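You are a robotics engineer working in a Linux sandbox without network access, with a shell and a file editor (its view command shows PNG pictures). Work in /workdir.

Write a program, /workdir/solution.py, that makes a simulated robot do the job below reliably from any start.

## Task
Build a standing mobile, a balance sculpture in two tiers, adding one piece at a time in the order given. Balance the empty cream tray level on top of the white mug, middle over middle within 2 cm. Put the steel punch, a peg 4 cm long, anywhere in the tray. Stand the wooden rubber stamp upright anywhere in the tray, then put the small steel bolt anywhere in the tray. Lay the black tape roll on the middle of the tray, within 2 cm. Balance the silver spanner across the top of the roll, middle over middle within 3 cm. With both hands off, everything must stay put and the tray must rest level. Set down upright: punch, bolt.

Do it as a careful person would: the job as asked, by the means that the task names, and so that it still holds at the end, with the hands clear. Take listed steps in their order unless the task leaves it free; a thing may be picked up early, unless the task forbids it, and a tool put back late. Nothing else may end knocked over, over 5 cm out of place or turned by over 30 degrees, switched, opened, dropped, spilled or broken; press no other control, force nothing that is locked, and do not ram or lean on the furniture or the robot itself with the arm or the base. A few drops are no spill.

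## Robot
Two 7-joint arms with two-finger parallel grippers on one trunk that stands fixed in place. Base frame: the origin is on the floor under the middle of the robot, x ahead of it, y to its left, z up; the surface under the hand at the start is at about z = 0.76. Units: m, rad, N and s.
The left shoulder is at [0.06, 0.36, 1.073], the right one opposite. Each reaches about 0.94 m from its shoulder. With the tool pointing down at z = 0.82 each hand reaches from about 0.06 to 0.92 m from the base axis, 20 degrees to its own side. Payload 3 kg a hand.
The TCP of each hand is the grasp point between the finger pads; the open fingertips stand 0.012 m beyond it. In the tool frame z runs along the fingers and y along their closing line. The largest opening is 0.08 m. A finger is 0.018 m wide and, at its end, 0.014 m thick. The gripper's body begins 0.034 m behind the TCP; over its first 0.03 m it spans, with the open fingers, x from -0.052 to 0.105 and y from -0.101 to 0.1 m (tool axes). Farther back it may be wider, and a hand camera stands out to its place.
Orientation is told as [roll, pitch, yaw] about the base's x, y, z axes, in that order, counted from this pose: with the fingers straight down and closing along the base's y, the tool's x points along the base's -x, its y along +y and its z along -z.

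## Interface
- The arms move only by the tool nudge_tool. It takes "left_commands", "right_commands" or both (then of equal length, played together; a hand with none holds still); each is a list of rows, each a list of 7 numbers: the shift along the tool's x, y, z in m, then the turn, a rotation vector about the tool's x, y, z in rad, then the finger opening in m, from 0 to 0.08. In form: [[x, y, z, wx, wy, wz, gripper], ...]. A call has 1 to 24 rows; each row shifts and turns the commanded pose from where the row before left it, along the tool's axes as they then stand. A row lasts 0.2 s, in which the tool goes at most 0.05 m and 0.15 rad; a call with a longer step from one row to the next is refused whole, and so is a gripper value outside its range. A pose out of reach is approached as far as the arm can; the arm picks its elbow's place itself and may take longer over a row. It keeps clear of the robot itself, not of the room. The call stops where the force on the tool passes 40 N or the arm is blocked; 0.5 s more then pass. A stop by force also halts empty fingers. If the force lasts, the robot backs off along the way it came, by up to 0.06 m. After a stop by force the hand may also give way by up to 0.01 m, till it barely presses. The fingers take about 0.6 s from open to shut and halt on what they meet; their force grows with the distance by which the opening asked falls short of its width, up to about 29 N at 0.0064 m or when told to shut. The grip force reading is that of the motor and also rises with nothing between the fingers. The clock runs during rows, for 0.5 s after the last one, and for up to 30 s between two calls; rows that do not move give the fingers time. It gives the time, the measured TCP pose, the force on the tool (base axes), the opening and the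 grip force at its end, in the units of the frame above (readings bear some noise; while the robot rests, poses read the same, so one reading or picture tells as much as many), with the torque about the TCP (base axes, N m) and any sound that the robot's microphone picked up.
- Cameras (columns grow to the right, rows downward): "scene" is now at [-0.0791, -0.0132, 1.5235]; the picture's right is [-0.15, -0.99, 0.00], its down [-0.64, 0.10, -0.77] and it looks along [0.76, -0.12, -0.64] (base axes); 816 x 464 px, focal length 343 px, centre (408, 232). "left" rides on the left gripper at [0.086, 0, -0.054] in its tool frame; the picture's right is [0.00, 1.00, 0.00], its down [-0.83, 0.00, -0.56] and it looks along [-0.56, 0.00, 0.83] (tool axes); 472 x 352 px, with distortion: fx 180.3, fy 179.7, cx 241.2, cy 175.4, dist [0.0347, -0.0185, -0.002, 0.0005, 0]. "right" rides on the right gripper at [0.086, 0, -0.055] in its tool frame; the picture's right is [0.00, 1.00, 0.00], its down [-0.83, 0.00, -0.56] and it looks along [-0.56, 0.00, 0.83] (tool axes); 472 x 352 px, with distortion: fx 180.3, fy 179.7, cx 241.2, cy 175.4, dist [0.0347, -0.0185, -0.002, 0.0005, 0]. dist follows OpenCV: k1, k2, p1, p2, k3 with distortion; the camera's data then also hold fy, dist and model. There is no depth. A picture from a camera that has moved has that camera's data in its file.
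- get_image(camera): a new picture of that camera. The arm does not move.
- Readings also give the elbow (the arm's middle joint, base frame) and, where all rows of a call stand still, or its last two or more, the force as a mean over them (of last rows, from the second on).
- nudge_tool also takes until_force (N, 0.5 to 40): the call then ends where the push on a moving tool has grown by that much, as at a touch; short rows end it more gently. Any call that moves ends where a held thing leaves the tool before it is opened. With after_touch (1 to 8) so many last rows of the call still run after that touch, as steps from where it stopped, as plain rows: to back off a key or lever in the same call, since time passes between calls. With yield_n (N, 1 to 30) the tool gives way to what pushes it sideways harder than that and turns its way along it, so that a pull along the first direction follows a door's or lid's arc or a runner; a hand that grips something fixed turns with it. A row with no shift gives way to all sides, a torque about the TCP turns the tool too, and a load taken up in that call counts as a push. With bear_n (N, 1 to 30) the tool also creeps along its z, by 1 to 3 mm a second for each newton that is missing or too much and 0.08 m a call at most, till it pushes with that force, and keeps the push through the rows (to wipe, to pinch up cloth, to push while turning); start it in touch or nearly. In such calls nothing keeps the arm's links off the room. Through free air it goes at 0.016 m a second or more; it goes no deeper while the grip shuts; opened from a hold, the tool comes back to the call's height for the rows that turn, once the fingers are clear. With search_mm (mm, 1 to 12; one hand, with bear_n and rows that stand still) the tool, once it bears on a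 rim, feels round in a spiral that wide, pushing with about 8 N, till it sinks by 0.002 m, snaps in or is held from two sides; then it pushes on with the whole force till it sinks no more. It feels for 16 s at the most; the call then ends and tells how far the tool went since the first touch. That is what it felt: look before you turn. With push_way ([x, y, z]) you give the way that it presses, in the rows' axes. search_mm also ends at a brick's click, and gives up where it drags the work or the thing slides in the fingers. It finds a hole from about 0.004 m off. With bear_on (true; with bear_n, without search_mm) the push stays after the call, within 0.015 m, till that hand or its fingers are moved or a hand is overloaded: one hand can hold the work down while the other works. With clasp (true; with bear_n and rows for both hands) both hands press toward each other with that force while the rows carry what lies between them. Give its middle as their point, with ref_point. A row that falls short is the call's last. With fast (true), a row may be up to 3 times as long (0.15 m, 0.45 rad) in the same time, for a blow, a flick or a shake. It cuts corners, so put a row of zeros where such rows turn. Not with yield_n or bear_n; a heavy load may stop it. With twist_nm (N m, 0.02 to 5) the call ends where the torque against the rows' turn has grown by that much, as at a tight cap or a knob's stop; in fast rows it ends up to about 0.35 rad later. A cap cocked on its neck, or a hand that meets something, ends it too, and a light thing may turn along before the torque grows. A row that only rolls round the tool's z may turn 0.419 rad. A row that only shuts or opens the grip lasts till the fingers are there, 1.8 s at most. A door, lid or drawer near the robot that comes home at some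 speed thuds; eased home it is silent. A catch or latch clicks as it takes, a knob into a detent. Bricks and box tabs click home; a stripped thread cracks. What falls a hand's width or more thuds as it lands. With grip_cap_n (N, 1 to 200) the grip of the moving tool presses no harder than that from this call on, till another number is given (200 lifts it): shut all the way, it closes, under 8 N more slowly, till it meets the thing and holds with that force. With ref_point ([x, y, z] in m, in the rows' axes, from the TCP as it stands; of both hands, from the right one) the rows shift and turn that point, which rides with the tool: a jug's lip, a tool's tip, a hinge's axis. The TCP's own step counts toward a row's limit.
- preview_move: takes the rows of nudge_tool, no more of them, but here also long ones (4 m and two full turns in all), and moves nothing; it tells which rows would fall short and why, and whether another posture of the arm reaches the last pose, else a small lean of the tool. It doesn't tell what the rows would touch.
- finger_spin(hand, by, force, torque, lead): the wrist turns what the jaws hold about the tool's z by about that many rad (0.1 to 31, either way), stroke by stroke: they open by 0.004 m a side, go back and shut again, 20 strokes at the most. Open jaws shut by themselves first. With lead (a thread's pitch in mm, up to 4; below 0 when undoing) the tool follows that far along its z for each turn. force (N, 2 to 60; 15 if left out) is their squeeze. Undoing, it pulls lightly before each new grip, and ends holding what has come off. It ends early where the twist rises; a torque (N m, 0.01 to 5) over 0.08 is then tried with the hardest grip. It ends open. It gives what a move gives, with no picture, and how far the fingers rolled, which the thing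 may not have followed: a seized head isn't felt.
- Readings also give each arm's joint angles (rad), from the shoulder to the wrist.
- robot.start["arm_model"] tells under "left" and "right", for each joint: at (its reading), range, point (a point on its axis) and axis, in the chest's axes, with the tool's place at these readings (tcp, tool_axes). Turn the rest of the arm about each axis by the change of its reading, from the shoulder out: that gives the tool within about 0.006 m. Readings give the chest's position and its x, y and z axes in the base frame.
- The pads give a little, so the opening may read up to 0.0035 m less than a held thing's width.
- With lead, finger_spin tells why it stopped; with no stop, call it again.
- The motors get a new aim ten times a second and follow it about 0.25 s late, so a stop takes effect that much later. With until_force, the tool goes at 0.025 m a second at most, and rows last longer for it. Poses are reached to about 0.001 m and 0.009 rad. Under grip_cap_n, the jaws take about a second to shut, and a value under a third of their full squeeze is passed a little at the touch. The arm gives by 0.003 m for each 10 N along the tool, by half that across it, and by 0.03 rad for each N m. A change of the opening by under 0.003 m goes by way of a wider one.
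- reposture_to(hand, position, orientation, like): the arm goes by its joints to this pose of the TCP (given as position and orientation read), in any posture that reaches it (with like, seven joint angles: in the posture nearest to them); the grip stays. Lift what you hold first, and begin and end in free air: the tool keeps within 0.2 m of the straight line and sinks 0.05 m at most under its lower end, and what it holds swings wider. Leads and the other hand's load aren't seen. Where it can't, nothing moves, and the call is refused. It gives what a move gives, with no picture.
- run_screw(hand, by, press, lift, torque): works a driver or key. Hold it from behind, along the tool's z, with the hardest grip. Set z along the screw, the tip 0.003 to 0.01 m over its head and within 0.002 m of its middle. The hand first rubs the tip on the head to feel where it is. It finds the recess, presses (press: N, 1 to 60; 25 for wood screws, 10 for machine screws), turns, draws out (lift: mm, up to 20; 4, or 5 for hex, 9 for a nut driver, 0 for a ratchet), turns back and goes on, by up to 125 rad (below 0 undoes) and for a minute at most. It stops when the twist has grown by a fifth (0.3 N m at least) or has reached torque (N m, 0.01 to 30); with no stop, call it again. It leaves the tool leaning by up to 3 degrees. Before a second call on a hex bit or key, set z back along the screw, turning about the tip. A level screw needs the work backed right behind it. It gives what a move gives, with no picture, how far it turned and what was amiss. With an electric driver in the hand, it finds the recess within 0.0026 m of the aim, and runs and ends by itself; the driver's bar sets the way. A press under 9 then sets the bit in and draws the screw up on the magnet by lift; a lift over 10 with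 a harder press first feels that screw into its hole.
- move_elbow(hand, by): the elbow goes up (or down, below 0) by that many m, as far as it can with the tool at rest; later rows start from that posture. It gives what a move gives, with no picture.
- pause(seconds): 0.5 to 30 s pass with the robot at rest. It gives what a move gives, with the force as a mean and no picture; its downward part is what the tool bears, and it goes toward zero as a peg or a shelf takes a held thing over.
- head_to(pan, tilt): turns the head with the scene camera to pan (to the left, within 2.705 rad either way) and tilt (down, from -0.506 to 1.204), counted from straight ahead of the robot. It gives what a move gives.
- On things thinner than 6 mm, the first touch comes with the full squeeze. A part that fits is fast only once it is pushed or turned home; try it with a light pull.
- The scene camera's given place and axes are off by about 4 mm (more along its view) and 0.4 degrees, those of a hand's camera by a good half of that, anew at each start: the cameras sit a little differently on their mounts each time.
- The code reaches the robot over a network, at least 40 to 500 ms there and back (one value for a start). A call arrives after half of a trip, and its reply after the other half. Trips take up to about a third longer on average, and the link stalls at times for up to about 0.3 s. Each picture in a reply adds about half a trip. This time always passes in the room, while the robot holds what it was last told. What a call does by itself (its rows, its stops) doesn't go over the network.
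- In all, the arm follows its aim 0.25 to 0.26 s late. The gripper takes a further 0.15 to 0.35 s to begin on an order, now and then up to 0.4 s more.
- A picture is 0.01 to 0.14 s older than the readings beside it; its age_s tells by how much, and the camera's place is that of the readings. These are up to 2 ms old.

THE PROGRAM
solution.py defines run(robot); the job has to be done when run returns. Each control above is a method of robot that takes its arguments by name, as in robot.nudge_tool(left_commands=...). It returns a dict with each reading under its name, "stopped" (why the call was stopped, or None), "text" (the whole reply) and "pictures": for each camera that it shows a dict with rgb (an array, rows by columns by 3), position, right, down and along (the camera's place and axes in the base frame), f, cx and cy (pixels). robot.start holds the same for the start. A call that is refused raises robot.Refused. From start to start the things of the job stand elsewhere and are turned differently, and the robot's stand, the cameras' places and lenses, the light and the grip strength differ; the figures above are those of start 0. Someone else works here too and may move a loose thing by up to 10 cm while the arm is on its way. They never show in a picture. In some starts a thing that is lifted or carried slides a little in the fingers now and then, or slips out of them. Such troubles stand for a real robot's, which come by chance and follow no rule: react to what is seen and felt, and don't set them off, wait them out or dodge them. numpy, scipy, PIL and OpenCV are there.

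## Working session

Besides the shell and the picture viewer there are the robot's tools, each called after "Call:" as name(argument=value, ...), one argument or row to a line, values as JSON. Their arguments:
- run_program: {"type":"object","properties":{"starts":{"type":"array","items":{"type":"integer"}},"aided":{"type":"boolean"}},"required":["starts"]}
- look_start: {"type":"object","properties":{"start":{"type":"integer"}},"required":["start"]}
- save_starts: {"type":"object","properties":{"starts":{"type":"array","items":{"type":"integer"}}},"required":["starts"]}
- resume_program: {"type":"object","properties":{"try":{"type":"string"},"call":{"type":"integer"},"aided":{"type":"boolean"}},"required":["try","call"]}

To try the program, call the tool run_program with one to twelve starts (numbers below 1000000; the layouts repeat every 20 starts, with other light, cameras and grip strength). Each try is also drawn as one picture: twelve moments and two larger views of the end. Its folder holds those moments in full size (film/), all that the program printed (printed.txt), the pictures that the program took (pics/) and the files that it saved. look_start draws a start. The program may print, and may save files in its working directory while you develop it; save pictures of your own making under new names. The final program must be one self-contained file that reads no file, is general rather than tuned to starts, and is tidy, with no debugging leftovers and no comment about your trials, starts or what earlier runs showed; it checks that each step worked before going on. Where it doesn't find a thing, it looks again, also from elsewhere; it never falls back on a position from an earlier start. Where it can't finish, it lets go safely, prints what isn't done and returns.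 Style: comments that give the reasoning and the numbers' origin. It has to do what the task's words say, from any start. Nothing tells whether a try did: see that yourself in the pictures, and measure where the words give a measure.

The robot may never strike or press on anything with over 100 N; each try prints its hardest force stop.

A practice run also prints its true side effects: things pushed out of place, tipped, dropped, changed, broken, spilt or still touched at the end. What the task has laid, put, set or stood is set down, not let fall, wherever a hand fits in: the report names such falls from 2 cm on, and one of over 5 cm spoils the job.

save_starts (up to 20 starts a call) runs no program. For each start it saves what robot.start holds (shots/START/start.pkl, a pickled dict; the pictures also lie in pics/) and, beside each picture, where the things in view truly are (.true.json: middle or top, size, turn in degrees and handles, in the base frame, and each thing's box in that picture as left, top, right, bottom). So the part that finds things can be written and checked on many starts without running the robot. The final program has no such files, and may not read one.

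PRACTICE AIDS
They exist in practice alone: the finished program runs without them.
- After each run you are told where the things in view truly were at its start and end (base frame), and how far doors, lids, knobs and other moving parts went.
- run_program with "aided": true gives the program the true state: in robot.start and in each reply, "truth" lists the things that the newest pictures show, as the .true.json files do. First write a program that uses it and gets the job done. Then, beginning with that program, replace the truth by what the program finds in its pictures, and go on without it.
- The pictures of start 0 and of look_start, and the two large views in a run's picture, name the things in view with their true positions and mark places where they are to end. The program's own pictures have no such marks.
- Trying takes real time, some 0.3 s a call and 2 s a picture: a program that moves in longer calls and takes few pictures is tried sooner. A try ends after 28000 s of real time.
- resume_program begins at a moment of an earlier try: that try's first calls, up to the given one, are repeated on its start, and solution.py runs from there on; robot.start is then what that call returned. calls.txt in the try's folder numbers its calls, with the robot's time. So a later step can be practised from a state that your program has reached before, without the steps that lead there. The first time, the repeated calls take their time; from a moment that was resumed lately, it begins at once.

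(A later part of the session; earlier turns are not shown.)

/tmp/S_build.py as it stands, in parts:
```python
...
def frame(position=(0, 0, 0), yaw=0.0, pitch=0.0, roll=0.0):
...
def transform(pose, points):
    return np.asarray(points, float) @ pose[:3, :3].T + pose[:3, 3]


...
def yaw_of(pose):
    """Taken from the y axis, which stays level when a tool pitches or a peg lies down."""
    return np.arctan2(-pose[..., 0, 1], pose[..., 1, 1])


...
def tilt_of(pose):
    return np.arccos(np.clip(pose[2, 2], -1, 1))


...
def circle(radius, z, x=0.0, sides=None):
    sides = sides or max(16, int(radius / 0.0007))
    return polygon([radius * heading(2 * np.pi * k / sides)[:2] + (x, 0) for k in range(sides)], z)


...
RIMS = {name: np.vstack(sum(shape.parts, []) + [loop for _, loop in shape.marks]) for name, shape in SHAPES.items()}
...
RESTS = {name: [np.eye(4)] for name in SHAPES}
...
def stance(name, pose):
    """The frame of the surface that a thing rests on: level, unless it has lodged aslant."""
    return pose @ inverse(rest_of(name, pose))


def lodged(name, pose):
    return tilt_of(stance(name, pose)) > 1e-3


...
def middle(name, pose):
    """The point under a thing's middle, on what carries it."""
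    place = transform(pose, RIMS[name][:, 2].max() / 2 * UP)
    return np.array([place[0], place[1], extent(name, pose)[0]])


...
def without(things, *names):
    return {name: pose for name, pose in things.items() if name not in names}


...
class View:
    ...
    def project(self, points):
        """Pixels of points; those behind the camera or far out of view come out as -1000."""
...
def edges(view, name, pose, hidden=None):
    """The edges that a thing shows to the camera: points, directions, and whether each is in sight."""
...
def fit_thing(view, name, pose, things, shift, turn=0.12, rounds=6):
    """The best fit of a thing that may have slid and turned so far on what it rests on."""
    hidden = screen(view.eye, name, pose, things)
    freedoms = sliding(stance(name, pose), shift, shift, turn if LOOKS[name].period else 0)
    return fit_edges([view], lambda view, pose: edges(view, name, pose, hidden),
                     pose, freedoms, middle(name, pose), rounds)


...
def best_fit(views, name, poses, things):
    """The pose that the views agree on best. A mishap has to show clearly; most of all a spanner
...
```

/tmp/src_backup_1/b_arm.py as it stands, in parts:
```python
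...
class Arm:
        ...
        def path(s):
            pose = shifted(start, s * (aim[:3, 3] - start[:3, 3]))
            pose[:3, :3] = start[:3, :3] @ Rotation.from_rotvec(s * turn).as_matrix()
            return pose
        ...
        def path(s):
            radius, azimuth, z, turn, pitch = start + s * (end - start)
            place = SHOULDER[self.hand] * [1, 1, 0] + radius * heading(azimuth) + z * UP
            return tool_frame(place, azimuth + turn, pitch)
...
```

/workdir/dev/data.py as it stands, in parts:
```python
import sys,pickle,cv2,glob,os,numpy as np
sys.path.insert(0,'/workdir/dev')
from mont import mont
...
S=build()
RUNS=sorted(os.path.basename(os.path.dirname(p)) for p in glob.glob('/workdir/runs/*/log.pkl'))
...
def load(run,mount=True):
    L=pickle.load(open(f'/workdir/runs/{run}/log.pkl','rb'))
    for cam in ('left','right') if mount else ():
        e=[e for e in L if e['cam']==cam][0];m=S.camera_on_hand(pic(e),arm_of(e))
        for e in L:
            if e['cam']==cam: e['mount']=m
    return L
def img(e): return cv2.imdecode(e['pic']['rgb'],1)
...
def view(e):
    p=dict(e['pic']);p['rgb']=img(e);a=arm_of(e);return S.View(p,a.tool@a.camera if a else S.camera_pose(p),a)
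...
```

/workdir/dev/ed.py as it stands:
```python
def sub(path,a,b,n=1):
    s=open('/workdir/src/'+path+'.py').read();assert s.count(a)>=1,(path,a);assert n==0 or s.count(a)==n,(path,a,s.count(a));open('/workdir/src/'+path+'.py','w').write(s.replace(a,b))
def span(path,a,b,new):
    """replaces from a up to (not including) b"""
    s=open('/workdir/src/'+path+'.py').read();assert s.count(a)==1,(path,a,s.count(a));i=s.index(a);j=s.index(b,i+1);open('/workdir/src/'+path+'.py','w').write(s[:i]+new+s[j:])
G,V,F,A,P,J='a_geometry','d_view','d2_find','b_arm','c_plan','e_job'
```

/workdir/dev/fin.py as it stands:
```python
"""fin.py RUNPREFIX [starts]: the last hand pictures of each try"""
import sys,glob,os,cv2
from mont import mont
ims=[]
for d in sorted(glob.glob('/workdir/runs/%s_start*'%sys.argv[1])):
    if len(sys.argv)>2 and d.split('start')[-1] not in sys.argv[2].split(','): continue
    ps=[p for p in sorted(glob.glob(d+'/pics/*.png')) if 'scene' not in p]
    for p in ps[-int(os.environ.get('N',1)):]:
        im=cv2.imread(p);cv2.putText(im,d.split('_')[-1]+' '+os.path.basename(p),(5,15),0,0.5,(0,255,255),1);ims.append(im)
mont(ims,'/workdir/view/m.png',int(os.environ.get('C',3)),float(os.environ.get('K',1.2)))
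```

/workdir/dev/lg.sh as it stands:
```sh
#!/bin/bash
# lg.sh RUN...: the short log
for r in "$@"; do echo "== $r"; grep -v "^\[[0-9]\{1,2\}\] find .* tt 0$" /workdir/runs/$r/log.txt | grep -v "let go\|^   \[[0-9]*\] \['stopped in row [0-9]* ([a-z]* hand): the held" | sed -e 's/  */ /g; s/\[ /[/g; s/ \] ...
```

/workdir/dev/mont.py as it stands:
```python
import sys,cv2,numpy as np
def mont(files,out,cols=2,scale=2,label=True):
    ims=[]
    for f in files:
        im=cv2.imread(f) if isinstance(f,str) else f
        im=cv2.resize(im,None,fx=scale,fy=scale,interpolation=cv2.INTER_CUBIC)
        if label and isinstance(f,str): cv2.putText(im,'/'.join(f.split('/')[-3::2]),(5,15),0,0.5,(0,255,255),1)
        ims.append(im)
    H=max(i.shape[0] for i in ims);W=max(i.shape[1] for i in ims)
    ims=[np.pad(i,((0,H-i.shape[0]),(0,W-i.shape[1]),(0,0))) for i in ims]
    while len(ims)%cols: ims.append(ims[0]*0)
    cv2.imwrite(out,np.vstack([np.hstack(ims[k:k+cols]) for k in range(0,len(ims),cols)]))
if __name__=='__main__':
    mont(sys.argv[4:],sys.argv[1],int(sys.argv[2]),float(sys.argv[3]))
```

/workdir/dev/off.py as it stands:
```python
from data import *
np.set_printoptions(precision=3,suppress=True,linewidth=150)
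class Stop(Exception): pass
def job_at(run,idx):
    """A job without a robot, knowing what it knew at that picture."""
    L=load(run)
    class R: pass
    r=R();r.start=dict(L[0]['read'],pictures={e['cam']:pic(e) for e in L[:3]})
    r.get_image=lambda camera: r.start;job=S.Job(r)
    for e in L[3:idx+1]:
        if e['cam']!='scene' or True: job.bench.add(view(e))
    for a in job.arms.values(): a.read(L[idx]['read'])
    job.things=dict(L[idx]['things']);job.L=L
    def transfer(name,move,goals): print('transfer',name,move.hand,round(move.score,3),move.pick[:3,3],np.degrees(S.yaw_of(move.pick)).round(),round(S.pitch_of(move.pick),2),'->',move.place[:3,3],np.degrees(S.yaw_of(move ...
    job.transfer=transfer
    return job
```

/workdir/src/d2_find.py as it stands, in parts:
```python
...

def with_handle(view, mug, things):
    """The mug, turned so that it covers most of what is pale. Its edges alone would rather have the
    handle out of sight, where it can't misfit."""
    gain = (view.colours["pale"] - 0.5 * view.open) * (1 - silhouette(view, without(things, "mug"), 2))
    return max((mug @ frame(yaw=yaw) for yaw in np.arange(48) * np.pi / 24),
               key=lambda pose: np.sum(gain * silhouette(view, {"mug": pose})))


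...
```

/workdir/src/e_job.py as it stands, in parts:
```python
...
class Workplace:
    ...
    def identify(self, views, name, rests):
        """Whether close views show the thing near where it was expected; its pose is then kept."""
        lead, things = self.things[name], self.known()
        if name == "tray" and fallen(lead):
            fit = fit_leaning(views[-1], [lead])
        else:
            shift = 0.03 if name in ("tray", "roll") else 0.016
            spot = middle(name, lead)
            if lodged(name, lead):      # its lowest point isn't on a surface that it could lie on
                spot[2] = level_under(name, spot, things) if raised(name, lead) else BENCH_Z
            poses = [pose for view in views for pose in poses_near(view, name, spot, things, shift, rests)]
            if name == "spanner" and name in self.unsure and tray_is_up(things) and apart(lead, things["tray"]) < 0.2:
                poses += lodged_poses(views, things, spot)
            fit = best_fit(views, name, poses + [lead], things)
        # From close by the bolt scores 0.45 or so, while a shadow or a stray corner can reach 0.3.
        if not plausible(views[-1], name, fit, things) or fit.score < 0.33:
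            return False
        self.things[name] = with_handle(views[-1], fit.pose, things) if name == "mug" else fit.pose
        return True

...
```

View /workdir/view/m.png

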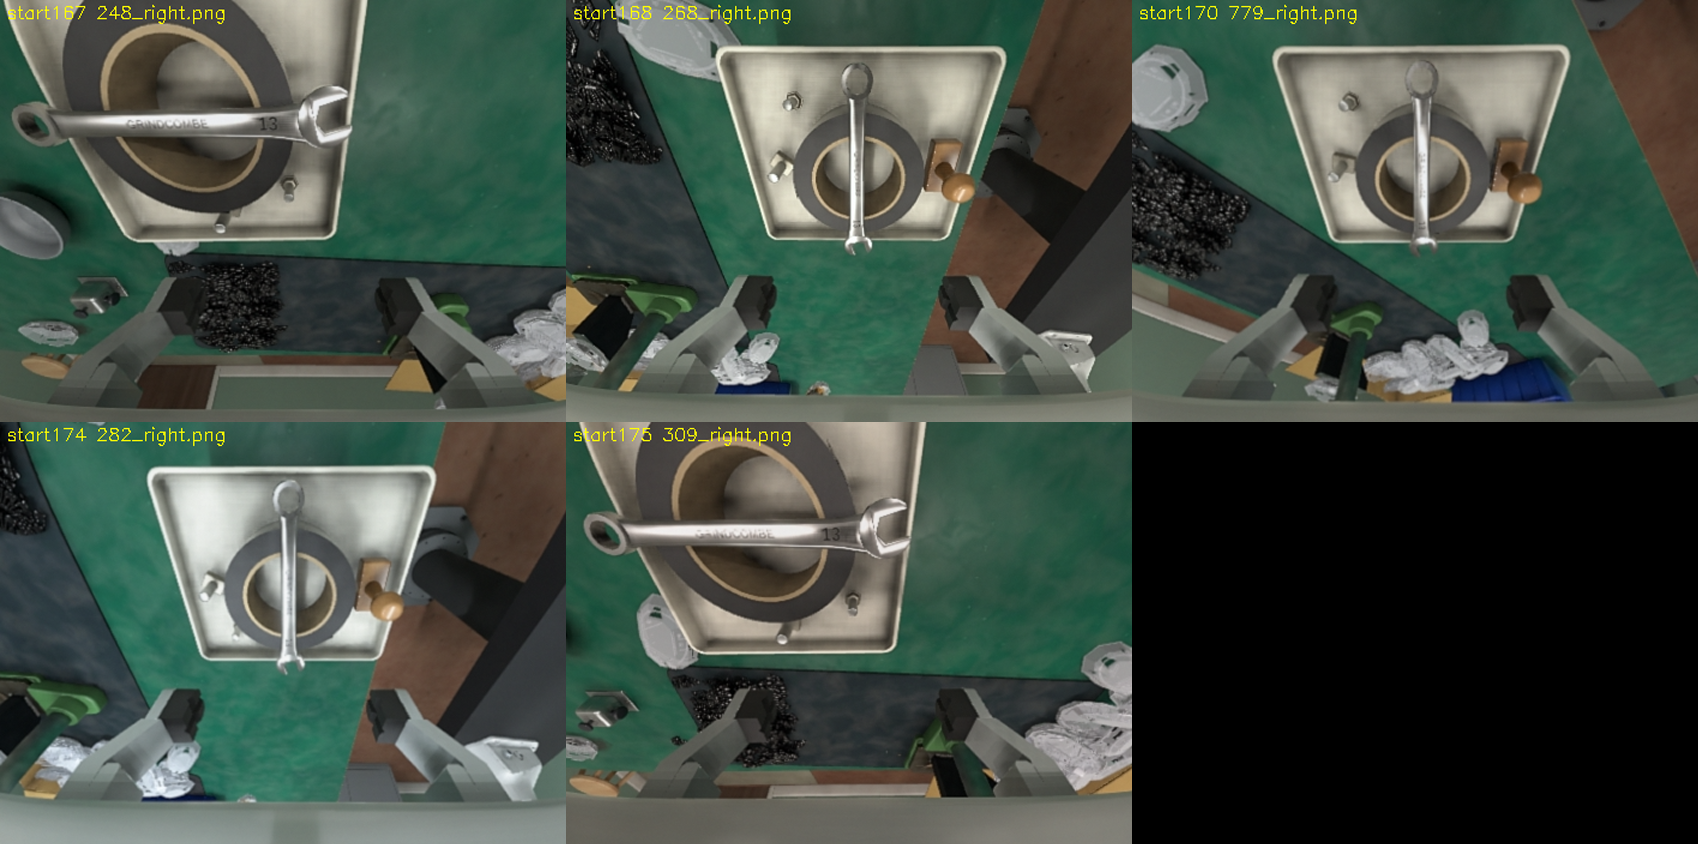

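Call:
run_program(
  starts=[176,177,178,179,180,181,182,183,184,185,186,187],
)

```text
start 176: the program ran to its end; ended at 606 s after 265 calls; force stops 0; side effects: none; picture: runs/035_start176/film.png
truly, at the start (base frame, m): sample tray middle [0.046, -0.807, 0.772], turned 45.0 degrees; mug middle [0.389, -0.533, 0.807], turned -64.0 degrees; spare punch middle [0.48, -0.291, 0.78], turned -116.0 degrees; sample tray top [0.046, -0.807, 0.764], turned 45.0 degrees; rubber stamp middle [0.656, -0.365, 0.795], turned 46.0 degrees; cover bolt middle [0.513, -0.499, 0.773], turned -74.0 degrees; duct tape middle [0.673, -0.646, 0.786], turned 41.0 degrees; spanner middle [0.742, -0.153, 0.764], turned 45.0 degrees; counting dish middle [0.191, -1.054, 0.781], turned 45.0 degrees; mouse shell middle [0.339, -0.92, 0.774], turned -62.0 degrees
truly, at the end (base frame, m): sample tray middle [0.382, -0.519, 0.867], turned 150.0 degrees; mug middle [0.389, -0.533, 0.807], turned -64.0 degrees; spare punch middle [0.421, -0.45, 0.879], turned 27.0 degrees; sample tray top [0.382, -0.519, 0.859], turned 150.0 degrees; rubber stamp middle [0.34, -0.591, 0.894], turned -29.0 degrees; cover bolt middle [0.46, -0.494, 0.872], turned 76.0 degrees; duct tape middle [0.383, -0.519, 0.883], turned -20.0 degrees; spanner middle [0.382, -0.519, 0.909], turned -29.0 degrees; mouse shell middle [0.339, -0.92, 0.774], turned -62.0 degrees; button insert middle [0.454, -0.954, 0.798], turned 127.0 degrees; button insert middle [0.451, -0.96, 0.792], turned 116.0 degrees; button insert middle [0.495, -0.927, 0.78], turned 88.0 degrees; button insert middle [0.466, -0.945, 0.773], turned -151.0 degrees; button insert middle [0.448, -0.977, 0.787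], turned -69.0 degrees; button insert middle [0.495, -0.932, 0.775], turned 11.0 degrees; button insert middle [0.512, -0.903, 0.768], turned -47.0 degrees
truly, parts that move: tally counter key slides from 0 (shut) to 7 (open) mm: -0 at the start, -0 to -0 on the way, -0 at the end; press ram slides from 0 (shut) to 31 (open) mm: 0 at the start, 0 to 0 on the way, 0 at the end
LEFT [] cpu 126 troubles 3

start 177: the program ran to its end; ended at 487 s after 229 calls; force stops 0; side effects: none; picture: runs/035_start177/film.png
truly, at the start (base frame, m): sample tray middle [0.523, -0.363, 0.772], turned 90.0 degrees; mug middle [0.624, -0.027, 0.807], turned -15.0 degrees; spare punch middle [0.535, 0.261, 0.78], turned -78.0 degrees; sample tray top [0.523, -0.363, 0.764], turned 90.0 degrees; rubber stamp middle [0.488, -0.009, 0.795], turned 89.0 degrees; cover bolt middle [0.475, 0.194, 0.773], turned 105.0 degrees; duct tape middle [0.742, 0.109, 0.784], turned 179.0 degrees; spanner middle [0.407, 0.061, 0.764], turned 90.0 degrees; mouse shell middle [0.859, 0.308, 0.782], turned 62.0 degrees; mouse shell middle [0.79, -0.411, 0.774], turned -17.0 degrees
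truly, at the end (base frame, m): sample tray middle [0.609, -0.023, 0.867], turned 75.0 degrees; mug middle [0.624, -0.027, 0.807], turned -15.0 degrees; spare punch middle [0.53, -0.004, 0.879], turned -77.0 degrees; rubber stamp middle [0.688, -0.047, 0.894], turned 76.0 degrees; cover bolt middle [0.565, 0.045, 0.872], turned 89.0 degrees; duct tape middle [0.609, -0.024, 0.883], turned -120.0 degrees; spanner middle [0.609, -0.024, 0.909], turned 76.0 degrees; sponge middle [0.53, -0.95, 0.776]
LEFT [] cpu 108 troubles 0

start 178: the program ran to its end; ended at 481 s after 219 calls; force stops 0; side effects: none; picture: runs/035_start178/film.png
truly, at the start (base frame, m): sample tray middle [0.539, -0.319, 0.772], turned 90.0 degrees; mug middle [0.505, -0.14, 0.807], turned 169.0 degrees; spare punch middle [0.553, 0.129, 0.78], turned -128.0 degrees; sample tray top [0.539, -0.319, 0.764], turned 90.0 degrees; rubber stamp middle [0.628, 0.106, 0.795], turned 115.0 degrees; cover bolt middle [0.523, -0.01, 0.773], turned -59.0 degrees; duct tape middle [0.805, 0.19, 0.784], turned -90.0 degrees; spanner middle [0.477, 0.163, 0.764], turned 90.0 degrees; mouse shell middle [0.84, -0.361, 0.774], turned -17.0 degrees
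truly, at the end (base frame, m): sample tray middle [0.522, -0.142, 0.867], turned 75.0 degrees; spare punch middle [0.598, -0.162, 0.879], turned -129.0 degrees; sample tray top [0.522, -0.142, 0.859], turned 75.0 degrees; rubber stamp middle [0.442, -0.119, 0.894], turned 74.0 degrees; duct tape middle [0.521, -0.142, 0.883], turned -30.0 degrees; spanner middle [0.522, -0.142, 0.909], turned 76.0 degrees; sponge middle [0.58, -0.9, 0.776]; degreaser spray trigger middle [0.586, -1.06, 0.94], turned to -0.0 degrees (shut 0.0, open 20.0)
truly, parts that move: degreaser spray trigger turns from 0 (shut) to 20 (open) degrees: -0 at the start, -0 to -0 on the way, -0 at the end
LEFT [] cpu 106 troubles 0

start 179: the program ran to its end; ended at 421 s after 201 calls; force stops 0; side effects: none; picture: runs/035_start179/film.png
truly, at the start (base frame, m): sample tray middle [0.577, -0.428, 0.772], turned 90.0 degrees; mug middle [0.478, -0.093, 0.807], turned 83.0 degrees; spare punch middle [0.681, 0.02, 0.78], turned -176.0 degrees; sample tray top [0.577, -0.428, 0.764], turned 90.0 degrees; rubber stamp middle [0.475, 0.337, 0.795], turned -42.0 degrees; cover bolt middle [0.535, 0.055, 0.773], turned 110.0 degrees; duct tape middle [0.877, 0.082, 0.784], turned -5.0 degrees; spanner middle [0.483, 0.485, 0.764], turned 90.0 degrees
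truly, at the end (base frame, m): sample tray middle [0.477, -0.112, 0.867], turned 60.0 degrees; spare punch middle [0.546, -0.152, 0.879], turned 154.0 degrees; rubber stamp middle [0.405, -0.074, 0.894], turned -119.0 degrees; cover bolt middle [0.502, -0.191, 0.872], turned 110.0 degrees; duct tape middle [0.478, -0.113, 0.883], turned -82.0 degrees; spanner middle [0.477, -0.113, 0.909], turned 61.0 degrees; sponge middle [0.58, -0.9, 0.776]
truly, parts that move: tally counter zeroing knob turns from 0 (shut) to 36000 (open) degrees: 0 at the start, 0 to 0 on the way, 0 at the end; tally counter key slides from 0 (shut) to 7 (open) mm: -0 at the start, -0 to -0 on the way, -0 at the end
LEFT [] cpu 97 troubles 0

start 180: the program ran to its end; ended at 505 s after 244 calls; force stops 0; side effects: none; picture: runs/035_start180/film.png
truly, at the start (base frame, m): sample tray middle [0.605, -0.278, 0.772], turned 90.0 degrees; mug middle [0.655, 0.006, 0.807], turned 63.0 degrees; spare punch middle [0.61, 0.329, 0.78], turned 40.0 degrees; sample tray top [0.605, -0.278, 0.764], turned 90.0 degrees; rubber stamp middle [0.635, 0.277, 0.795], turned 138.0 degrees; cover bolt middle [0.553, -0.096, 0.773], turned 37.0 degrees; duct tape middle [0.833, 0.154, 0.784], turned -178.0 degrees; spanner middle [0.503, 0.381, 0.764], turned 90.0 degrees; mouse shell middle [0.909, 0.308, 0.782], turned 62.0 degrees
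truly, at the end (base frame, m): sample tray middle [0.648, -0.01, 0.867], turned 60.0 degrees; spare punch middle [0.578, 0.032, 0.879], turned -65.0 degrees; rubber stamp middle [0.717, -0.049, 0.894], turned 60.0 degrees; cover bolt middle [0.567, -0.029, 0.872], turned 22.0 degrees; duct tape middle [0.647, -0.01, 0.883], turned 105.0 degrees; spanner middle [0.646, -0.008, 0.909], turned 61.0 degrees
LEFT [] cpu 105 troubles 0

start 181: the program ran to its end; ended at 645 s after 259 calls; force stops 0; side effects: none; picture: runs/035_start181/film.png
truly, at the start (base frame, m): sample tray middle [0.573, -0.336, 0.772], turned 90.0 degrees; mug middle [0.644, -0.097, 0.807], turned 68.0 degrees; spare punch middle [0.63, 0.27, 0.78], turned 92.0 degrees; sample tray top [0.573, -0.336, 0.764], turned 90.0 degrees; rubber stamp middle [0.58, 0.318, 0.795], turned 179.0 degrees; cover bolt middle [0.714, 0.076, 0.773], turned 6.0 degrees; duct tape middle [0.787, 0.186, 0.784], turned -173.0 degrees; spanner middle [0.66, 0.458, 0.764], turned 90.0 degrees; mouse shell middle [0.89, -0.361, 0.774], turned -17.0 degrees; mouse shell middle [0.959, 0.358, 0.782], turned 62.0 degrees; button insert middle [0.996, -0.303, 0.798], turned 172.0 degrees
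truly, at the end (base frame, m): sample tray middle [0.637, -0.115, 0.867], turned 75.0 degrees; mug middle [0.644, -0.097, 0.807], turned 68.0 degrees; spare punch middle [0.559, -0.096, 0.879], turned 91.0 degrees; rubber stamp middle [0.715, -0.133, 0.894], turned 76.0 degrees; cover bolt middle [0.594, -0.046, 0.872], turned -84.0 degrees; duct tape middle [0.638, -0.118, 0.883], turned -115.0 degrees; spanner middle [0.638, -0.117, 0.909], turned 76.0 degrees
LEFT [] cpu 120 troubles 1

start 182: the program ran to its end; ended at 581 s after 277 calls; force stops 0; side effects: none; picture: runs/035_start182/film.png
truly, at the start (base frame, m): sample tray middle [0.537, -0.407, 0.772], turned 90.0 degrees; mug middle [0.603, -0.02, 0.807], turned -69.0 degrees; spare punch middle [0.556, 0.187, 0.78], turned 13.0 degrees; sample tray top [0.537, -0.407, 0.764], turned 90.0 degrees; rubber stamp middle [0.548, 0.322, 0.795], turned 174.0 degrees; cover bolt middle [0.515, -0.143, 0.773], turned -22.0 degrees; duct tape middle [0.833, 0.205, 0.784], turned 90.0 degrees; spanner middle [0.591, 0.441, 0.764], turned 90.0 degrees; mouse shell middle [0.84, -0.361, 0.774], turned -17.0 degrees
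truly, at the end (base frame, m): sample tray middle [0.598, -0.002, 0.867], turned 76.0 degrees; spare punch middle [0.676, -0.021, 0.879], turned 81.0 degrees; rubber stamp middle [0.517, 0.018, 0.894], turned -105.0 degrees; cover bolt middle [0.672, 0.037, 0.872], turned -7.0 degrees; duct tape middle [0.599, -0.004, 0.883], turned -180.0 degrees; spanner middle [0.6, -0.001, 0.909], turned 76.0 degrees; sponge middle [0.58, -0.9, 0.776]; degreaser spray trigger middle [0.586, -1.06, 0.94], turned to -0.0 degrees (shut 0.0, open 20.0)
truly, parts that move: tally counter key slides from 0 (shut) to 7 (open) mm: -0 at the start, -0 to -0 on the way, -0 at the end; tally counter zeroing knob turns from 0 (shut) to 36000 (open) degrees: 0 at the start, 0 to 0 on the way, 0 at the end; degreaser spray trigger turns from 0 (shut) to 20 (open) degrees: -0 at the start, -0 to -0 on the way, -0 at the end
LEFT [] cpu 124 troubles 1

start 183: the program ran to its end; ended at 496 s after 210 calls; force stops 0; side effects: none; picture: runs/035_start183/film.png
truly, at the start (base frame, m): sample tray middle [0.536, -0.456, 0.772], turned 90.0 degrees; mug middle [0.478, -0.153, 0.807], turned -130.0 degrees; spare punch middle [0.467, 0.028, 0.78], turned 96.0 degrees; sample tray top [0.536, -0.456, 0.764], turned 90.0 degrees; rubber stamp middle [0.621, 0.119, 0.795], turned 159.0 degrees; cover bolt middle [0.451, 0.181, 0.773], turned 160.0 degrees; duct tape middle [0.76, 0.094, 0.784], turned 0.0 degrees; spanner middle [0.531, 0.158, 0.764], turned 90.0 degrees; mouse shell middle [0.79, -0.361, 0.774], turned -17.0 degrees; counting dish middle [0.78, -0.56, 0.781], turned 90.0 degrees; button insert middle [0.896, -0.303, 0.798], turned 172.0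 degrees; button insert middle [0.899, -0.309, 0.792], turned 161.0 degrees; mouse shell middle [0.859, 0.358, 0.782], turned 62.0 degrees; button insert middle [0.908, -0.324, 0.787], turned -24.0 degrees; button insert middle [0.898, -0.288, 0.773], turned -106.0 degrees; button insert middle [0.895, -0.387, 0.765], turned 104.0 degrees
truly, at the end (base frame, m): sample tray middle [0.492, -0.141, 0.867], turned 61.0 degrees; spare punch middle [0.562, -0.18, 0.879], turned 110.0 degrees; sample tray top [0.492, -0.141, 0.859], turned 61.0 degrees; rubber stamp middle [0.421, -0.099, 0.894], turned -121.0 degrees; duct tape middle [0.493, -0.142, 0.883], turned 30.0 degrees; spanner middle [0.493, -0.142, 0.909], turned 61.0 degrees; sponge middle [0.53, -0.9, 0.776]; degreaser spray trigger middle [0.536, -1.06, 0.94], turned to -0.0 degrees (shut 0.0, open 20.0); degreaser spray middle [0.53, -1.03, 0.872], turned 100.0 degrees
truly, parts that move: tally counter zeroing knob turns from 0 (shut) to 36000 (open) degrees: 0 at the start, 0 to 0 on the way, 0 at the end; tally counter key slides from 0 (shut) to 7 (open) mm: -0 at the start, -0 to -0 on the way, -0 at the end; degreaser spray trigger turns from 0 (shut) to 20 (open) degrees: -0 at the start, -0 to -0 on the way, -0 at the end
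LEFT [] cpu 103 troubles 0

start 184: the program ran to its end; ended at 718 s after 297 calls; force stops 0; side effects: none; picture: runs/035_start184/film.png
truly, at the start (base frame, m): sample tray middle [0.51, -0.358, 0.772], turned 90.0 degrees; mug middle [0.487, 0.121, 0.807], turned -171.0 degrees; spare punch middle [0.408, 0.255, 0.78], turned 2.0 degrees; sample tray top [0.51, -0.358, 0.764], turned 90.0 degrees; rubber stamp middle [0.411, 0.345, 0.795], turned -30.0 degrees; cover bolt middle [0.422, 0.027, 0.773], turned -166.0 degrees; duct tape middle [0.741, 0.137, 0.784], turned 96.0 degrees; spanner middle [0.595, 0.488, 0.764], turned 90.0 degrees; mouse shell middle [0.859, 0.408, 0.782], turned 62.0 degrees
truly, at the end (base frame, m): sample tray middle [0.506, 0.122, 0.867], turned -135.0 degrees; spare punch middle [0.447, 0.178, 0.879], turned -88.0 degrees; rubber stamp middle [0.562, 0.063, 0.894], turned -136.0 degrees; cover bolt middle [0.424, 0.123, 0.872], turned 162.0 degrees; duct tape middle [0.505, 0.124, 0.883], turned 93.0 degrees; spanner middle [0.504, 0.125, 0.909], turned 46.0 degrees; degreaser spray trigger middle [0.535, -1.01, 0.94], turned to -0.0 degrees (shut 0.0, open 20.0); sponge middle [0.53, -0.85, 0.776]; degreaser spray middle [0.53, -0.98, 0.872], turned 100.0 degrees
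truly, parts that move: tally counter key slides from 0 (shut) to 7 (open) mm: -0 at the start, -0 to -0 on the way, -0 at the end; tally counter zeroing knob turns from 0 (shut) to 36000 (open) degrees: 0 at the start, 0 to 0 on the way, 0 at the end; degreaser spray trigger turns from 0 (shut) to 20 (open) degrees: -0 at the start, -0 to -0 on the way, -0 at the end
LEFT [] cpu 121 troubles 2

start 185: the program ran to its end; ended at 372 s after 172 calls; force stops 0; side effects: none; picture: runs/035_start185/film.png
truly, at the start (base frame, m): sample tray middle [0.601, -0.386, 0.772], turned 90.0 degrees; mug middle [0.597, 0.026, 0.807], turned 35.0 degrees; spare punch middle [0.462, 0.237, 0.78], turned -173.0 degrees; sample tray top [0.601, -0.386, 0.764], turned 90.0 degrees; rubber stamp middle [0.595, 0.257, 0.795], turned 165.0 degrees; cover bolt middle [0.482, 0.288, 0.773], turned -93.0 degrees; duct tape middle [0.713, 0.167, 0.784], turned -1.0 degrees; spanner middle [0.547, 0.382, 0.764], turned 90.0 degrees; mouse shell middle [0.84, -0.361, 0.774], turned -17.0 degrees
truly, at the end (base frame, m): sample tray middle [0.584, 0.016, 0.867], turned 75.0 degrees; spare punch middle [0.505, 0.036, 0.879], turned -113.0 degrees; rubber stamp middle [0.661, -0.005, 0.894], turned -105.0 degrees; cover bolt middle [0.511, -0.025, 0.872], turned -93.0 degrees; duct tape middle [0.584, 0.016, 0.883], turned -47.0 degrees; spanner middle [0.583, 0.018, 0.909], turned 76.0 degrees; sponge middle [0.58, -0.9, 0.776]; degreaser spray trigger middle [0.585, -1.06, 0.94], turned to -0.0 degrees (shut 0.0, open 20.0)
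truly, parts that move: tally counter zeroing knob turns from 0 (shut) to 36000 (open) degrees: 0 at the start, 0 to 0 on the way, 0 at the end; tally counter key slides from 0 (shut) to 7 (open) mm: -0 at the start, -0 to -0 on the way, -0 at the end; degreaser spray trigger turns from 0 (shut) to 20 (open) degrees: -0 at the start, -0 to -0 on the way, -0 at the end
LEFT [] cpu 97 troubles 0

start 186: the program ran to its end; ended at 502 s after 246 calls; force stops 0; side effects: none; picture: runs/035_start186/film.png
truly, at the start (base frame, m): sample tray middle [0.644, -0.313, 0.772], turned 90.0 degrees; mug middle [0.564, -0.078, 0.807], turned -155.0 degrees; spare punch middle [0.46, 0.247, 0.78], turned 27.0 degrees; sample tray top [0.644, -0.313, 0.764], turned 90.0 degrees; rubber stamp middle [0.519, 0.065, 0.795], turned 82.0 degrees; cover bolt middle [0.457, -0.048, 0.773], turned -59.0 degrees; duct tape middle [0.725, 0.171, 0.784], turned 93.0 degrees; spanner middle [0.56, 0.352, 0.764], turned 90.0 degrees; mouse shell middle [0.909, 0.408, 0.782], turned 62.0 degrees; mouse shell middle [0.84, -0.311, 0.774], turned -17.0 degrees
truly, at the end (base frame, m): sample tray middle [0.581, -0.071, 0.867], turned 75.0 degrees; spare punch middle [0.658, -0.092, 0.879], turned 27.0 degrees; rubber stamp middle [0.502, -0.048, 0.894], turned 73.0 degrees; cover bolt middle [0.654, -0.033, 0.872], turned -74.0 degrees; duct tape middle [0.583, -0.072, 0.883], turned 90.0 degrees; spanner middle [0.584, -0.071, 0.909], turned 76.0 degrees; degreaser spray trigger middle [0.586, -1.01, 0.94], turned to -0.0 degrees (shut 0.0, open 20.0); sponge middle [0.58, -0.85, 0.776]; degreaser spray middle [0.58, -0.98, 0.872], turned 100.0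 degrees
truly, parts that move: degreaser spray trigger turns from 0 (shut) to 20 (open) degrees: -0 at the start, -0 to -0 on the way, -0 at the end
LEFT [] cpu 113 troubles 0

start 187: the program ran to its end; ended at 520 s after 238 calls; force stops 0; side effects: none; picture: runs/035_start187/film.png
truly, at the start (base frame, m): sample tray middle [0.529, -0.411, 0.772], turned 90.0 degrees; mug middle [0.66, -0.178, 0.807], turned 121.0 degrees; spare punch middle [0.607, 0.171, 0.78], turned 98.0 degrees; sample tray top [0.529, -0.411, 0.764], turned 90.0 degrees; rubber stamp middle [0.672, 0.256, 0.795], turned -38.0 degrees; cover bolt middle [0.576, -0.023, 0.773], turned 147.0 degrees; duct tape middle [0.887, 0.23, 0.786], turned 89.0 degrees; spanner middle [0.511, 0.421, 0.764], turned 90.0 degrees; mouse shell middle [0.84, -0.311, 0.774], turned -17.0 degrees; button insert middle [0.946, -0.253, 0.798], turned 172.0 degrees; button insert middle [0.956, -0.204, 0.78], turned 133.0 degrees; button insert middle [0.948, -0.238, 0.773], turned -106.0 degrees; button insert middle [0.958, -0.274, 0.787], turned -24.0 degrees; button insert middle [0.951, -0.176, 0.768], turned -2.0 degrees; button insert middle [0.959, -0.208, 0.775], turned 56.0 degrees; button insert middle [0.977, -0.25, 0.793], turned 102.0 degrees
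truly, at the end (base frame, m): sample tray middle [0.67, -0.193, 0.867], turned 91.0 degrees; mug middle [0.66, -0.178, 0.807], turned 121.0 degrees; rubber stamp middle [0.587, -0.193, 0.894], turned -91.0 degrees; duct tape middle [0.671, -0.191, 0.883], turned 104.0 degrees; spanner middle [0.67, -0.192, 0.909], turned 68.0 degrees; degreaser spray trigger middle [0.586, -1.01, 0.94], turned to -0.0 degrees (shut 0.0, open 20.0); sponge middle [0.58, -0.85, 0.776]; degreaser spray middle [0.58, -0.98, 0.872], turned 100.0 degrees
truly, parts that move: degreaser spray trigger turns from 0 (shut) to 20 (open) degrees: -0 at the start, -0 to -0 on the way, -0 at the end
LEFT [] cpu 114 troubles 3
```

```bash
cd /workdir; W=130 dev/lg.sh 035_start176 035_start181 035_start182 035_start184 035_start187 | grep -B1 -A3 '^!' | cut -c1-125; grep -c "put_down\|topple" runs/035*/log.txt | tr '\n' ' '; cd dev; python fin.py 035 178,183,187
```

```text
[77] take punch right 0.018 pick [0.481 -0.292 0.788] yaw 135 -> [0.422 -0.449 0.887] yaw 60
! the punch slipped out of the hand.
 [87] pic 31 hand at [0.479 -0.29 0.816]
[94] find punch pics 32-33 
[94] take punch right 0.018 pick [0.48 -0.291 0.788] yaw 135 -> [0.422 -0.449 0.887] yaw 60
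! the punch slipped out of the hand.
 [109] pic 37 hand at [0.465 -0.356 0.9]
[117] find punch pics 38-40 
[117] take punch right 0.013 pick [0.476 -0.317 0.788] yaw -90 -> [0.422 -0.449 0.887] yaw 60
--
[211] take spanner right 0.009 pick [0.744 -0.154 0.773] yaw 45 -> [0.383 -0.52 0.917] yaw -30
! the spanner isn't where it was.
 [216] pic 70 hand at [0.744 -0.152 0.795]
[221] find spanner pics 71-72 
[221] take spanner right 0.029 pick [0.826 -0.174 0.775] yaw 48 pitch -0.30 -> [0.81 -0.19 0.775] yaw -0 pitch -0.30
--
[52] take tray right 0.034 pick [0.573 -0.429 0.779] yaw 0 -> [0.614 -0.204 0.874] yaw -15
! the tray isn't where it was.
 [57] pic 24 hand at [0.574 -0.429 0.812]
[62] find tray pics 25-26 
[64] take tray right 0.034 pick [0.622 -0.489 0.779] yaw 1 -> [0.614 -0.204 0.874] yaw -15
--
 [100] ['heard: thud', 'stopped in row 10 (left hand): the held thing left the tool; the comma']
! the punch slipped out of the hand.
 [100] pic 34 hand at [0.548 0.105 0.936]
[102] find tray pics 35-35 
[115] find punch pics 36-38 
--
[79] take tray right 0.033 pick [0.51 -0.265 0.779] yaw 0 -> [0.439 0.058 0.874] yaw 135
! the tray slipped out of the hand.
 [91] pic 32 hand at [0.511 -0.159 0.826]
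[96] find tray pics 33-34 
[101] find bolt pics 35-36 
--
[193] take bolt right 0.023 pick [0.481 -0.13 0.781] yaw 60 -> [0.423 0.124 0.88] yaw 60
! the bolt slipped out of the hand.
 [203] pic 61 hand at [0.482 -0.129 0.802]
[210] find bolt pics 62-63 
[210] take bolt right 0.023 pick [0.481 -0.129 0.781] yaw 60 -> [0.423 0.124 0.88] yaw 60
--
[174] take spanner left 0.029 pick [0.512 0.421 0.773] yaw -90 -> [0.54 0.2 0.773] yaw -90
! the spanner isn't where it was.
 [179] pic 58 hand at [0.511 0.42 0.795]
[182] find spanner pics 59-59 
[182] topple spanner
! the spanner isn't where it was.
 [184] pic 60 hand at [0.468 0.41 0.88]
[186] find spanner pics 61-61 
[186] turn_over left 0.018 [0.486 0.308 0.773]
[186] take spanner left 0.018 pick [0.486 0.308 0.773] yaw -91 -> [0.49 0.47 0.773] yaw -91
! the spanner isn't where it was.
 [188] pic 62 hand at [0.486 0.307 0.882]
[190] find spanner pics 63-63 
[190] take spanner left 0.030 pick [0.488 0.368 0.773] yaw -90 -> [0.54 0.2 0.773] yaw -90
runs/035_start176/log.txt:0 runs/035_start177/log.txt:0 runs/035_start178/log.txt:0 runs/035_start179/log.txt:0 runs/035_start180/log.txt:0 runs/035_start181/log.txt:0 runs/035_start182/log.txt:0 runs/035_start183/log.txt:0 runs/035_start184/log.txt:0 runs/035_start185/log.txt:0 runs/035_start186/log.txt:0 runs/035_start187/log.txt:1 
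```

View /workdir/view/m.png

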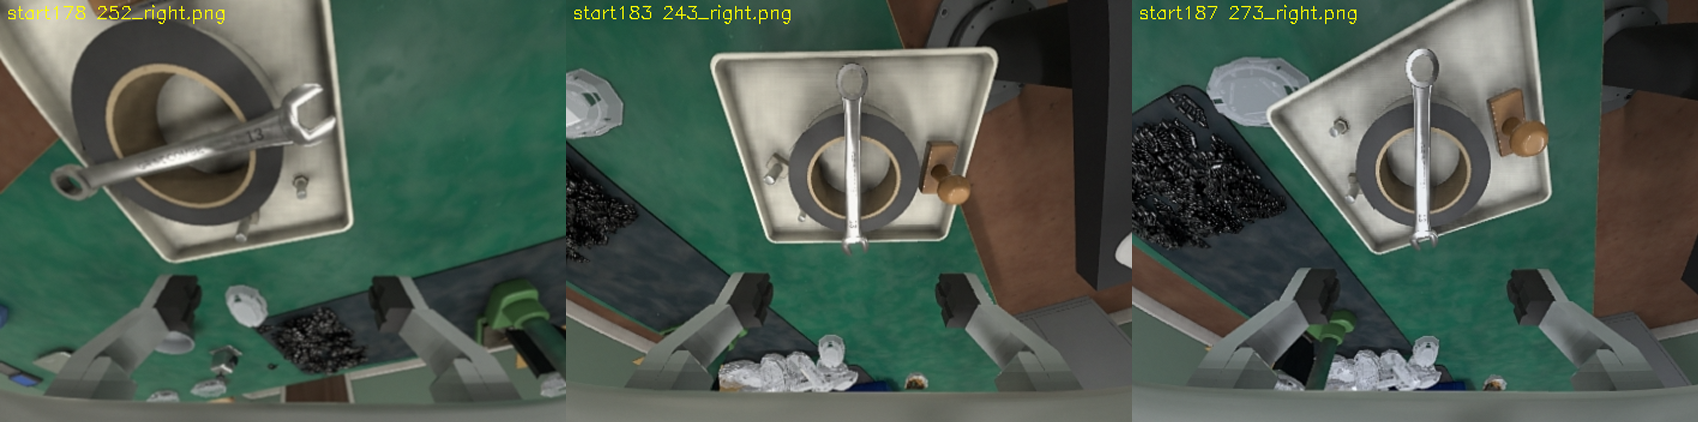

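```bash
cd /workdir/dev; export OMP_NUM_THREADS=1; cat > /tmp/h4.py <<'EOF'
import sys; sys.path.insert(0,'/workdir/dev')
from data import *
np.set_printoptions(precision=3,suppress=True,linewidth=150)
L=load('035_start187');ims=[]
true=L[64]['things']['spanner']
for i in (58,59,60,61,62,63):
    e=L[i];v=view(e);im=img(e)[:,:,::-1].copy();nxt=L[i+1]['things']['spanner'];K=S.without(e['things'],'spanner')
    for q,c in ((e['things']['spanner'],(255,255,0)),(nxt,(0,0,255))):
        pts,d,ok=S.edges(v,'spanner',q)
        for x,y in v.project(pts[ok]): cv2.circle(im,(int(x*4),int(y*4)),2,c,-1,cv2.LINE_AA,2)
    print(i,e['tag'],'next',S.fit_thing(v,'spanner',nxt,K,0.002)[:2],'true',S.fit_thing(v,'spanner',true,K,0.004)[:2])
    ims.append(im)
mont(ims,'/workdir/view/m.png',3,1.2)
EOF
python /tmp/h4.py
```

```text
58 sight:spanner grip next (np.float64(0.17176290576377612), np.float64(1.0)) true (np.float64(0.6094592656844702), np.float64(0.8764044943820225))
59 close_view:spanner find next (np.float64(0.5329619221303655), np.float64(1.0)) true (np.float64(0.6749191284179688), np.float64(1.0))
60 sight:spanner topple next (np.float64(0.23697214762369792), np.float64(1.0)) true (np.float64(0.6369920794883471), np.float64(1.0))
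61 close_view:spanner find next (np.float64(0.393251519454153), np.float64(1.0)) true (np.float64(0.6480740865071615), np.float64(1.0))
62 sight:spanner grip next (np.float64(0.6131896548800998), np.float64(0.5625)) true (np.float64(0.7334112314077524), np.float64(0.6989247311827957))
63 close_view:spanner find next (np.float64(0.6001512716104697), np.float64(1.0)) true (np.float64(0.6001512716104697), np.float64(1.0))
```

View /workdir/view/m.png

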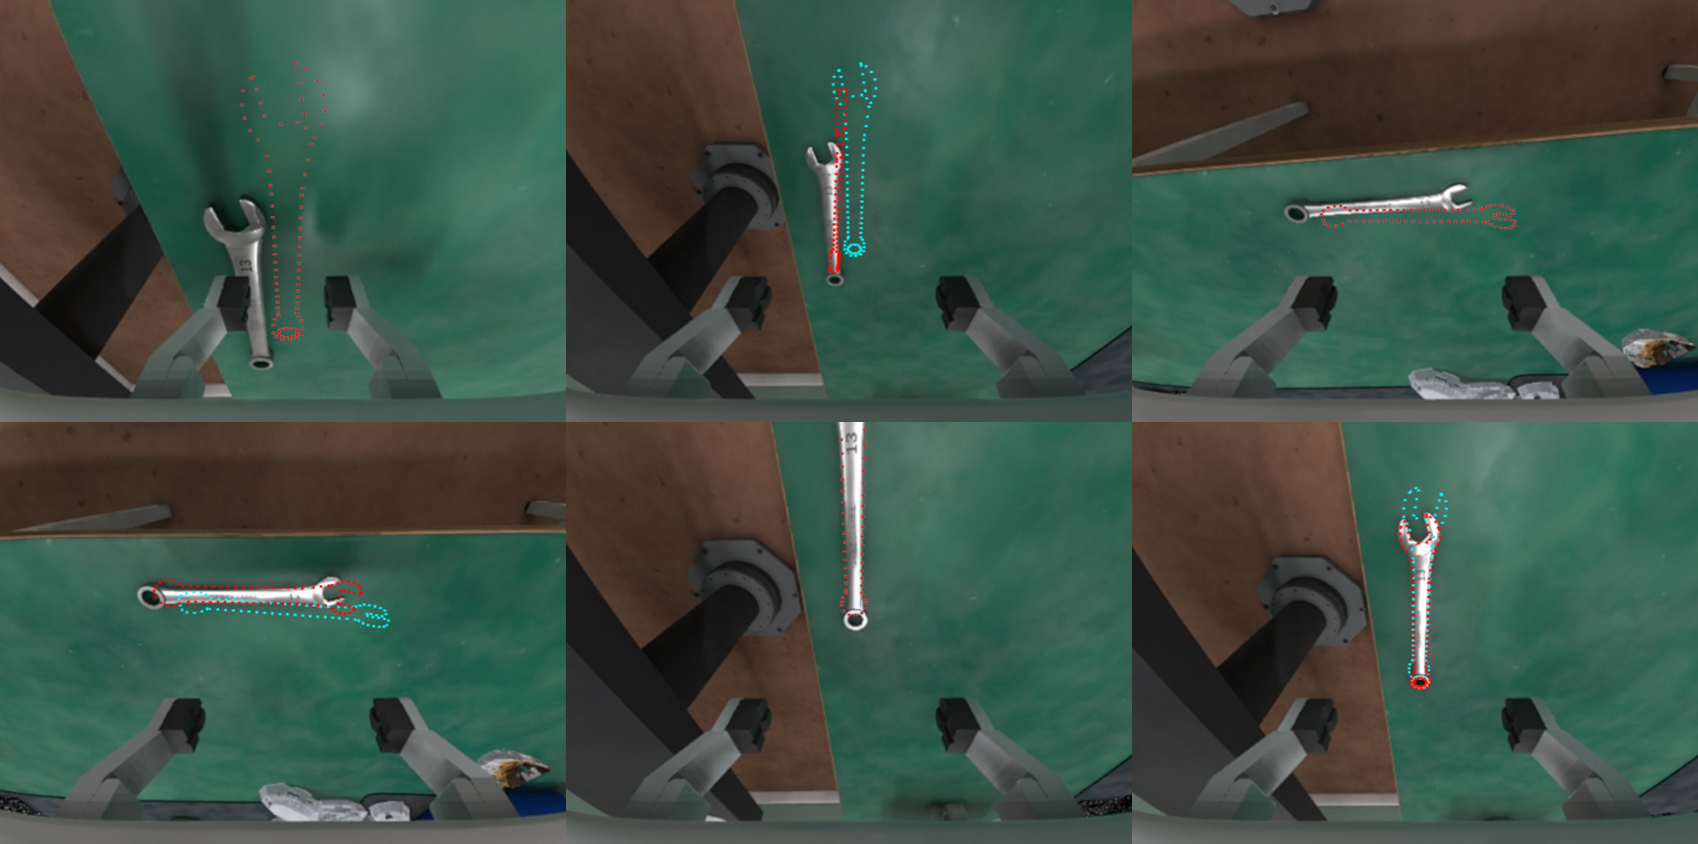

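```bash
cd /workdir/dev; export OMP_NUM_THREADS=1; cat > /tmp/e3.py <<'EOF'
import sys; sys.path.insert(0,'/workdir/dev')
from ed import *
sub(F,'''def with_handle(view''','''def along_shaft(view, spanner, things, rests):
    """The best fitting poses of a flat spanner along this one's line: a shaft fits anywhere on it."""
    line = frame(middle("spanner", spanner), yaw_of(stance("spanner", spanner)))
    return [fit_thing(view, "spanner", line @ frame((slid, 0, 0), end) @ rest, things, 0.014).pose
            for slid in np.linspace(-0.05, 0.05, 5) for end in (0, np.pi) for rest in rests[:2]]


def with_handle(view''')
sub(J,'''            fit = best_fit(views, name, poses + [lead], things)
''','''            fit = best_fit(views, name, poses + [lead], things)
            if name == "spanner" and not lodged(name, fit.pose):
                fit = best_fit(views, name, along_shaft(views[-1], fit.pose, things, rests) + [fit.pose], things)
''')
EOF
python /tmp/e3.py; cat > /tmp/h5.py <<'EOF'
import sys; sys.path.insert(0,'/workdir/dev')
from off import *
import time
n=0
for run in RUNS:
    if run[:3] not in ('027','031','034','035'): continue
    L=load(run);job=job_at(run,3)
    for i,e in enumerate(L[:-1]):
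        if e['tag'].startswith(('close_view:spanner','set_down:spanner')) and 'spanner' in e['things']:
            job.things=dict(e['things']);job.unsure=set();t0=time.time()
            ok=job.identify([view(e)],'spanner',S.RESTS['spanner'][:1 if i<22 else 4]);p=job.things['spanner'];q=L[i+1]['things'].get('spanner',p)
            d=np.abs(S.transform(p,S.RIMS['spanner'])-S.transform(q,S.RIMS['spanner'])).max();n+=1
            if d>0.002 or not ok: print(run,i,e['tag'],ok,'%.1f mm'%(1000*d),S.middle('spanner',p),'tilt %.0f was %.0f'%(np.degrees(S.tilt_of(p)),np.degrees(S.tilt_of(q))),'%.1fs'%(time.time()-t0),flush=True)
print(n)
EOF
python /tmp/h5.py
```

```text
031_start157 24 close_view:spanner find False 52.3 mm [0.408 0.06  0.76 ] tilt 0 was 0 3.1s
034_start175 69 close_view:spanner find True 189.9 mm [0.587 0.131 0.76 ] tilt 0 was 180 8.7s
035_start176 71 close_view:spanner find False 86.0 mm [ 0.744 -0.152  0.76 ] tilt 0 was 0 5.9s
Still running in the background as job /tmp/bash_jobs.1000/84f9cb6cef79 (pid 12187).
```

```bash
cat /tmp/bash_jobs.1000/84f9cb6cef79/stdout /tmp/bash_jobs.1000/84f9cb6cef79/stderr; cd /workdir; ./build.sh src/x_aided.py; awk 'length>120' src/{a_geometry,d_view,d2_find,b_arm,c_plan,e_job}.py
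```

```text
031_start157 24 close_view:spanner find False 52.3 mm [0.408 0.06  0.76 ] tilt 0 was 0 3.1s
034_start175 69 close_view:spanner find True 189.9 mm [0.587 0.131 0.76 ] tilt 0 was 180 8.7s
035_start176 71 close_view:spanner find False 86.0 mm [ 0.744 -0.152  0.76 ] tilt 0 was 0 5.9s
035_start187 59 close_view:spanner find True 38.9 mm [0.487 0.369 0.76 ] tilt 0 was 90 7.9s
035_start187 61 close_view:spanner find True 32.4 mm [0.488 0.37  0.76 ] tilt 0 was 180 9.5s
125
```

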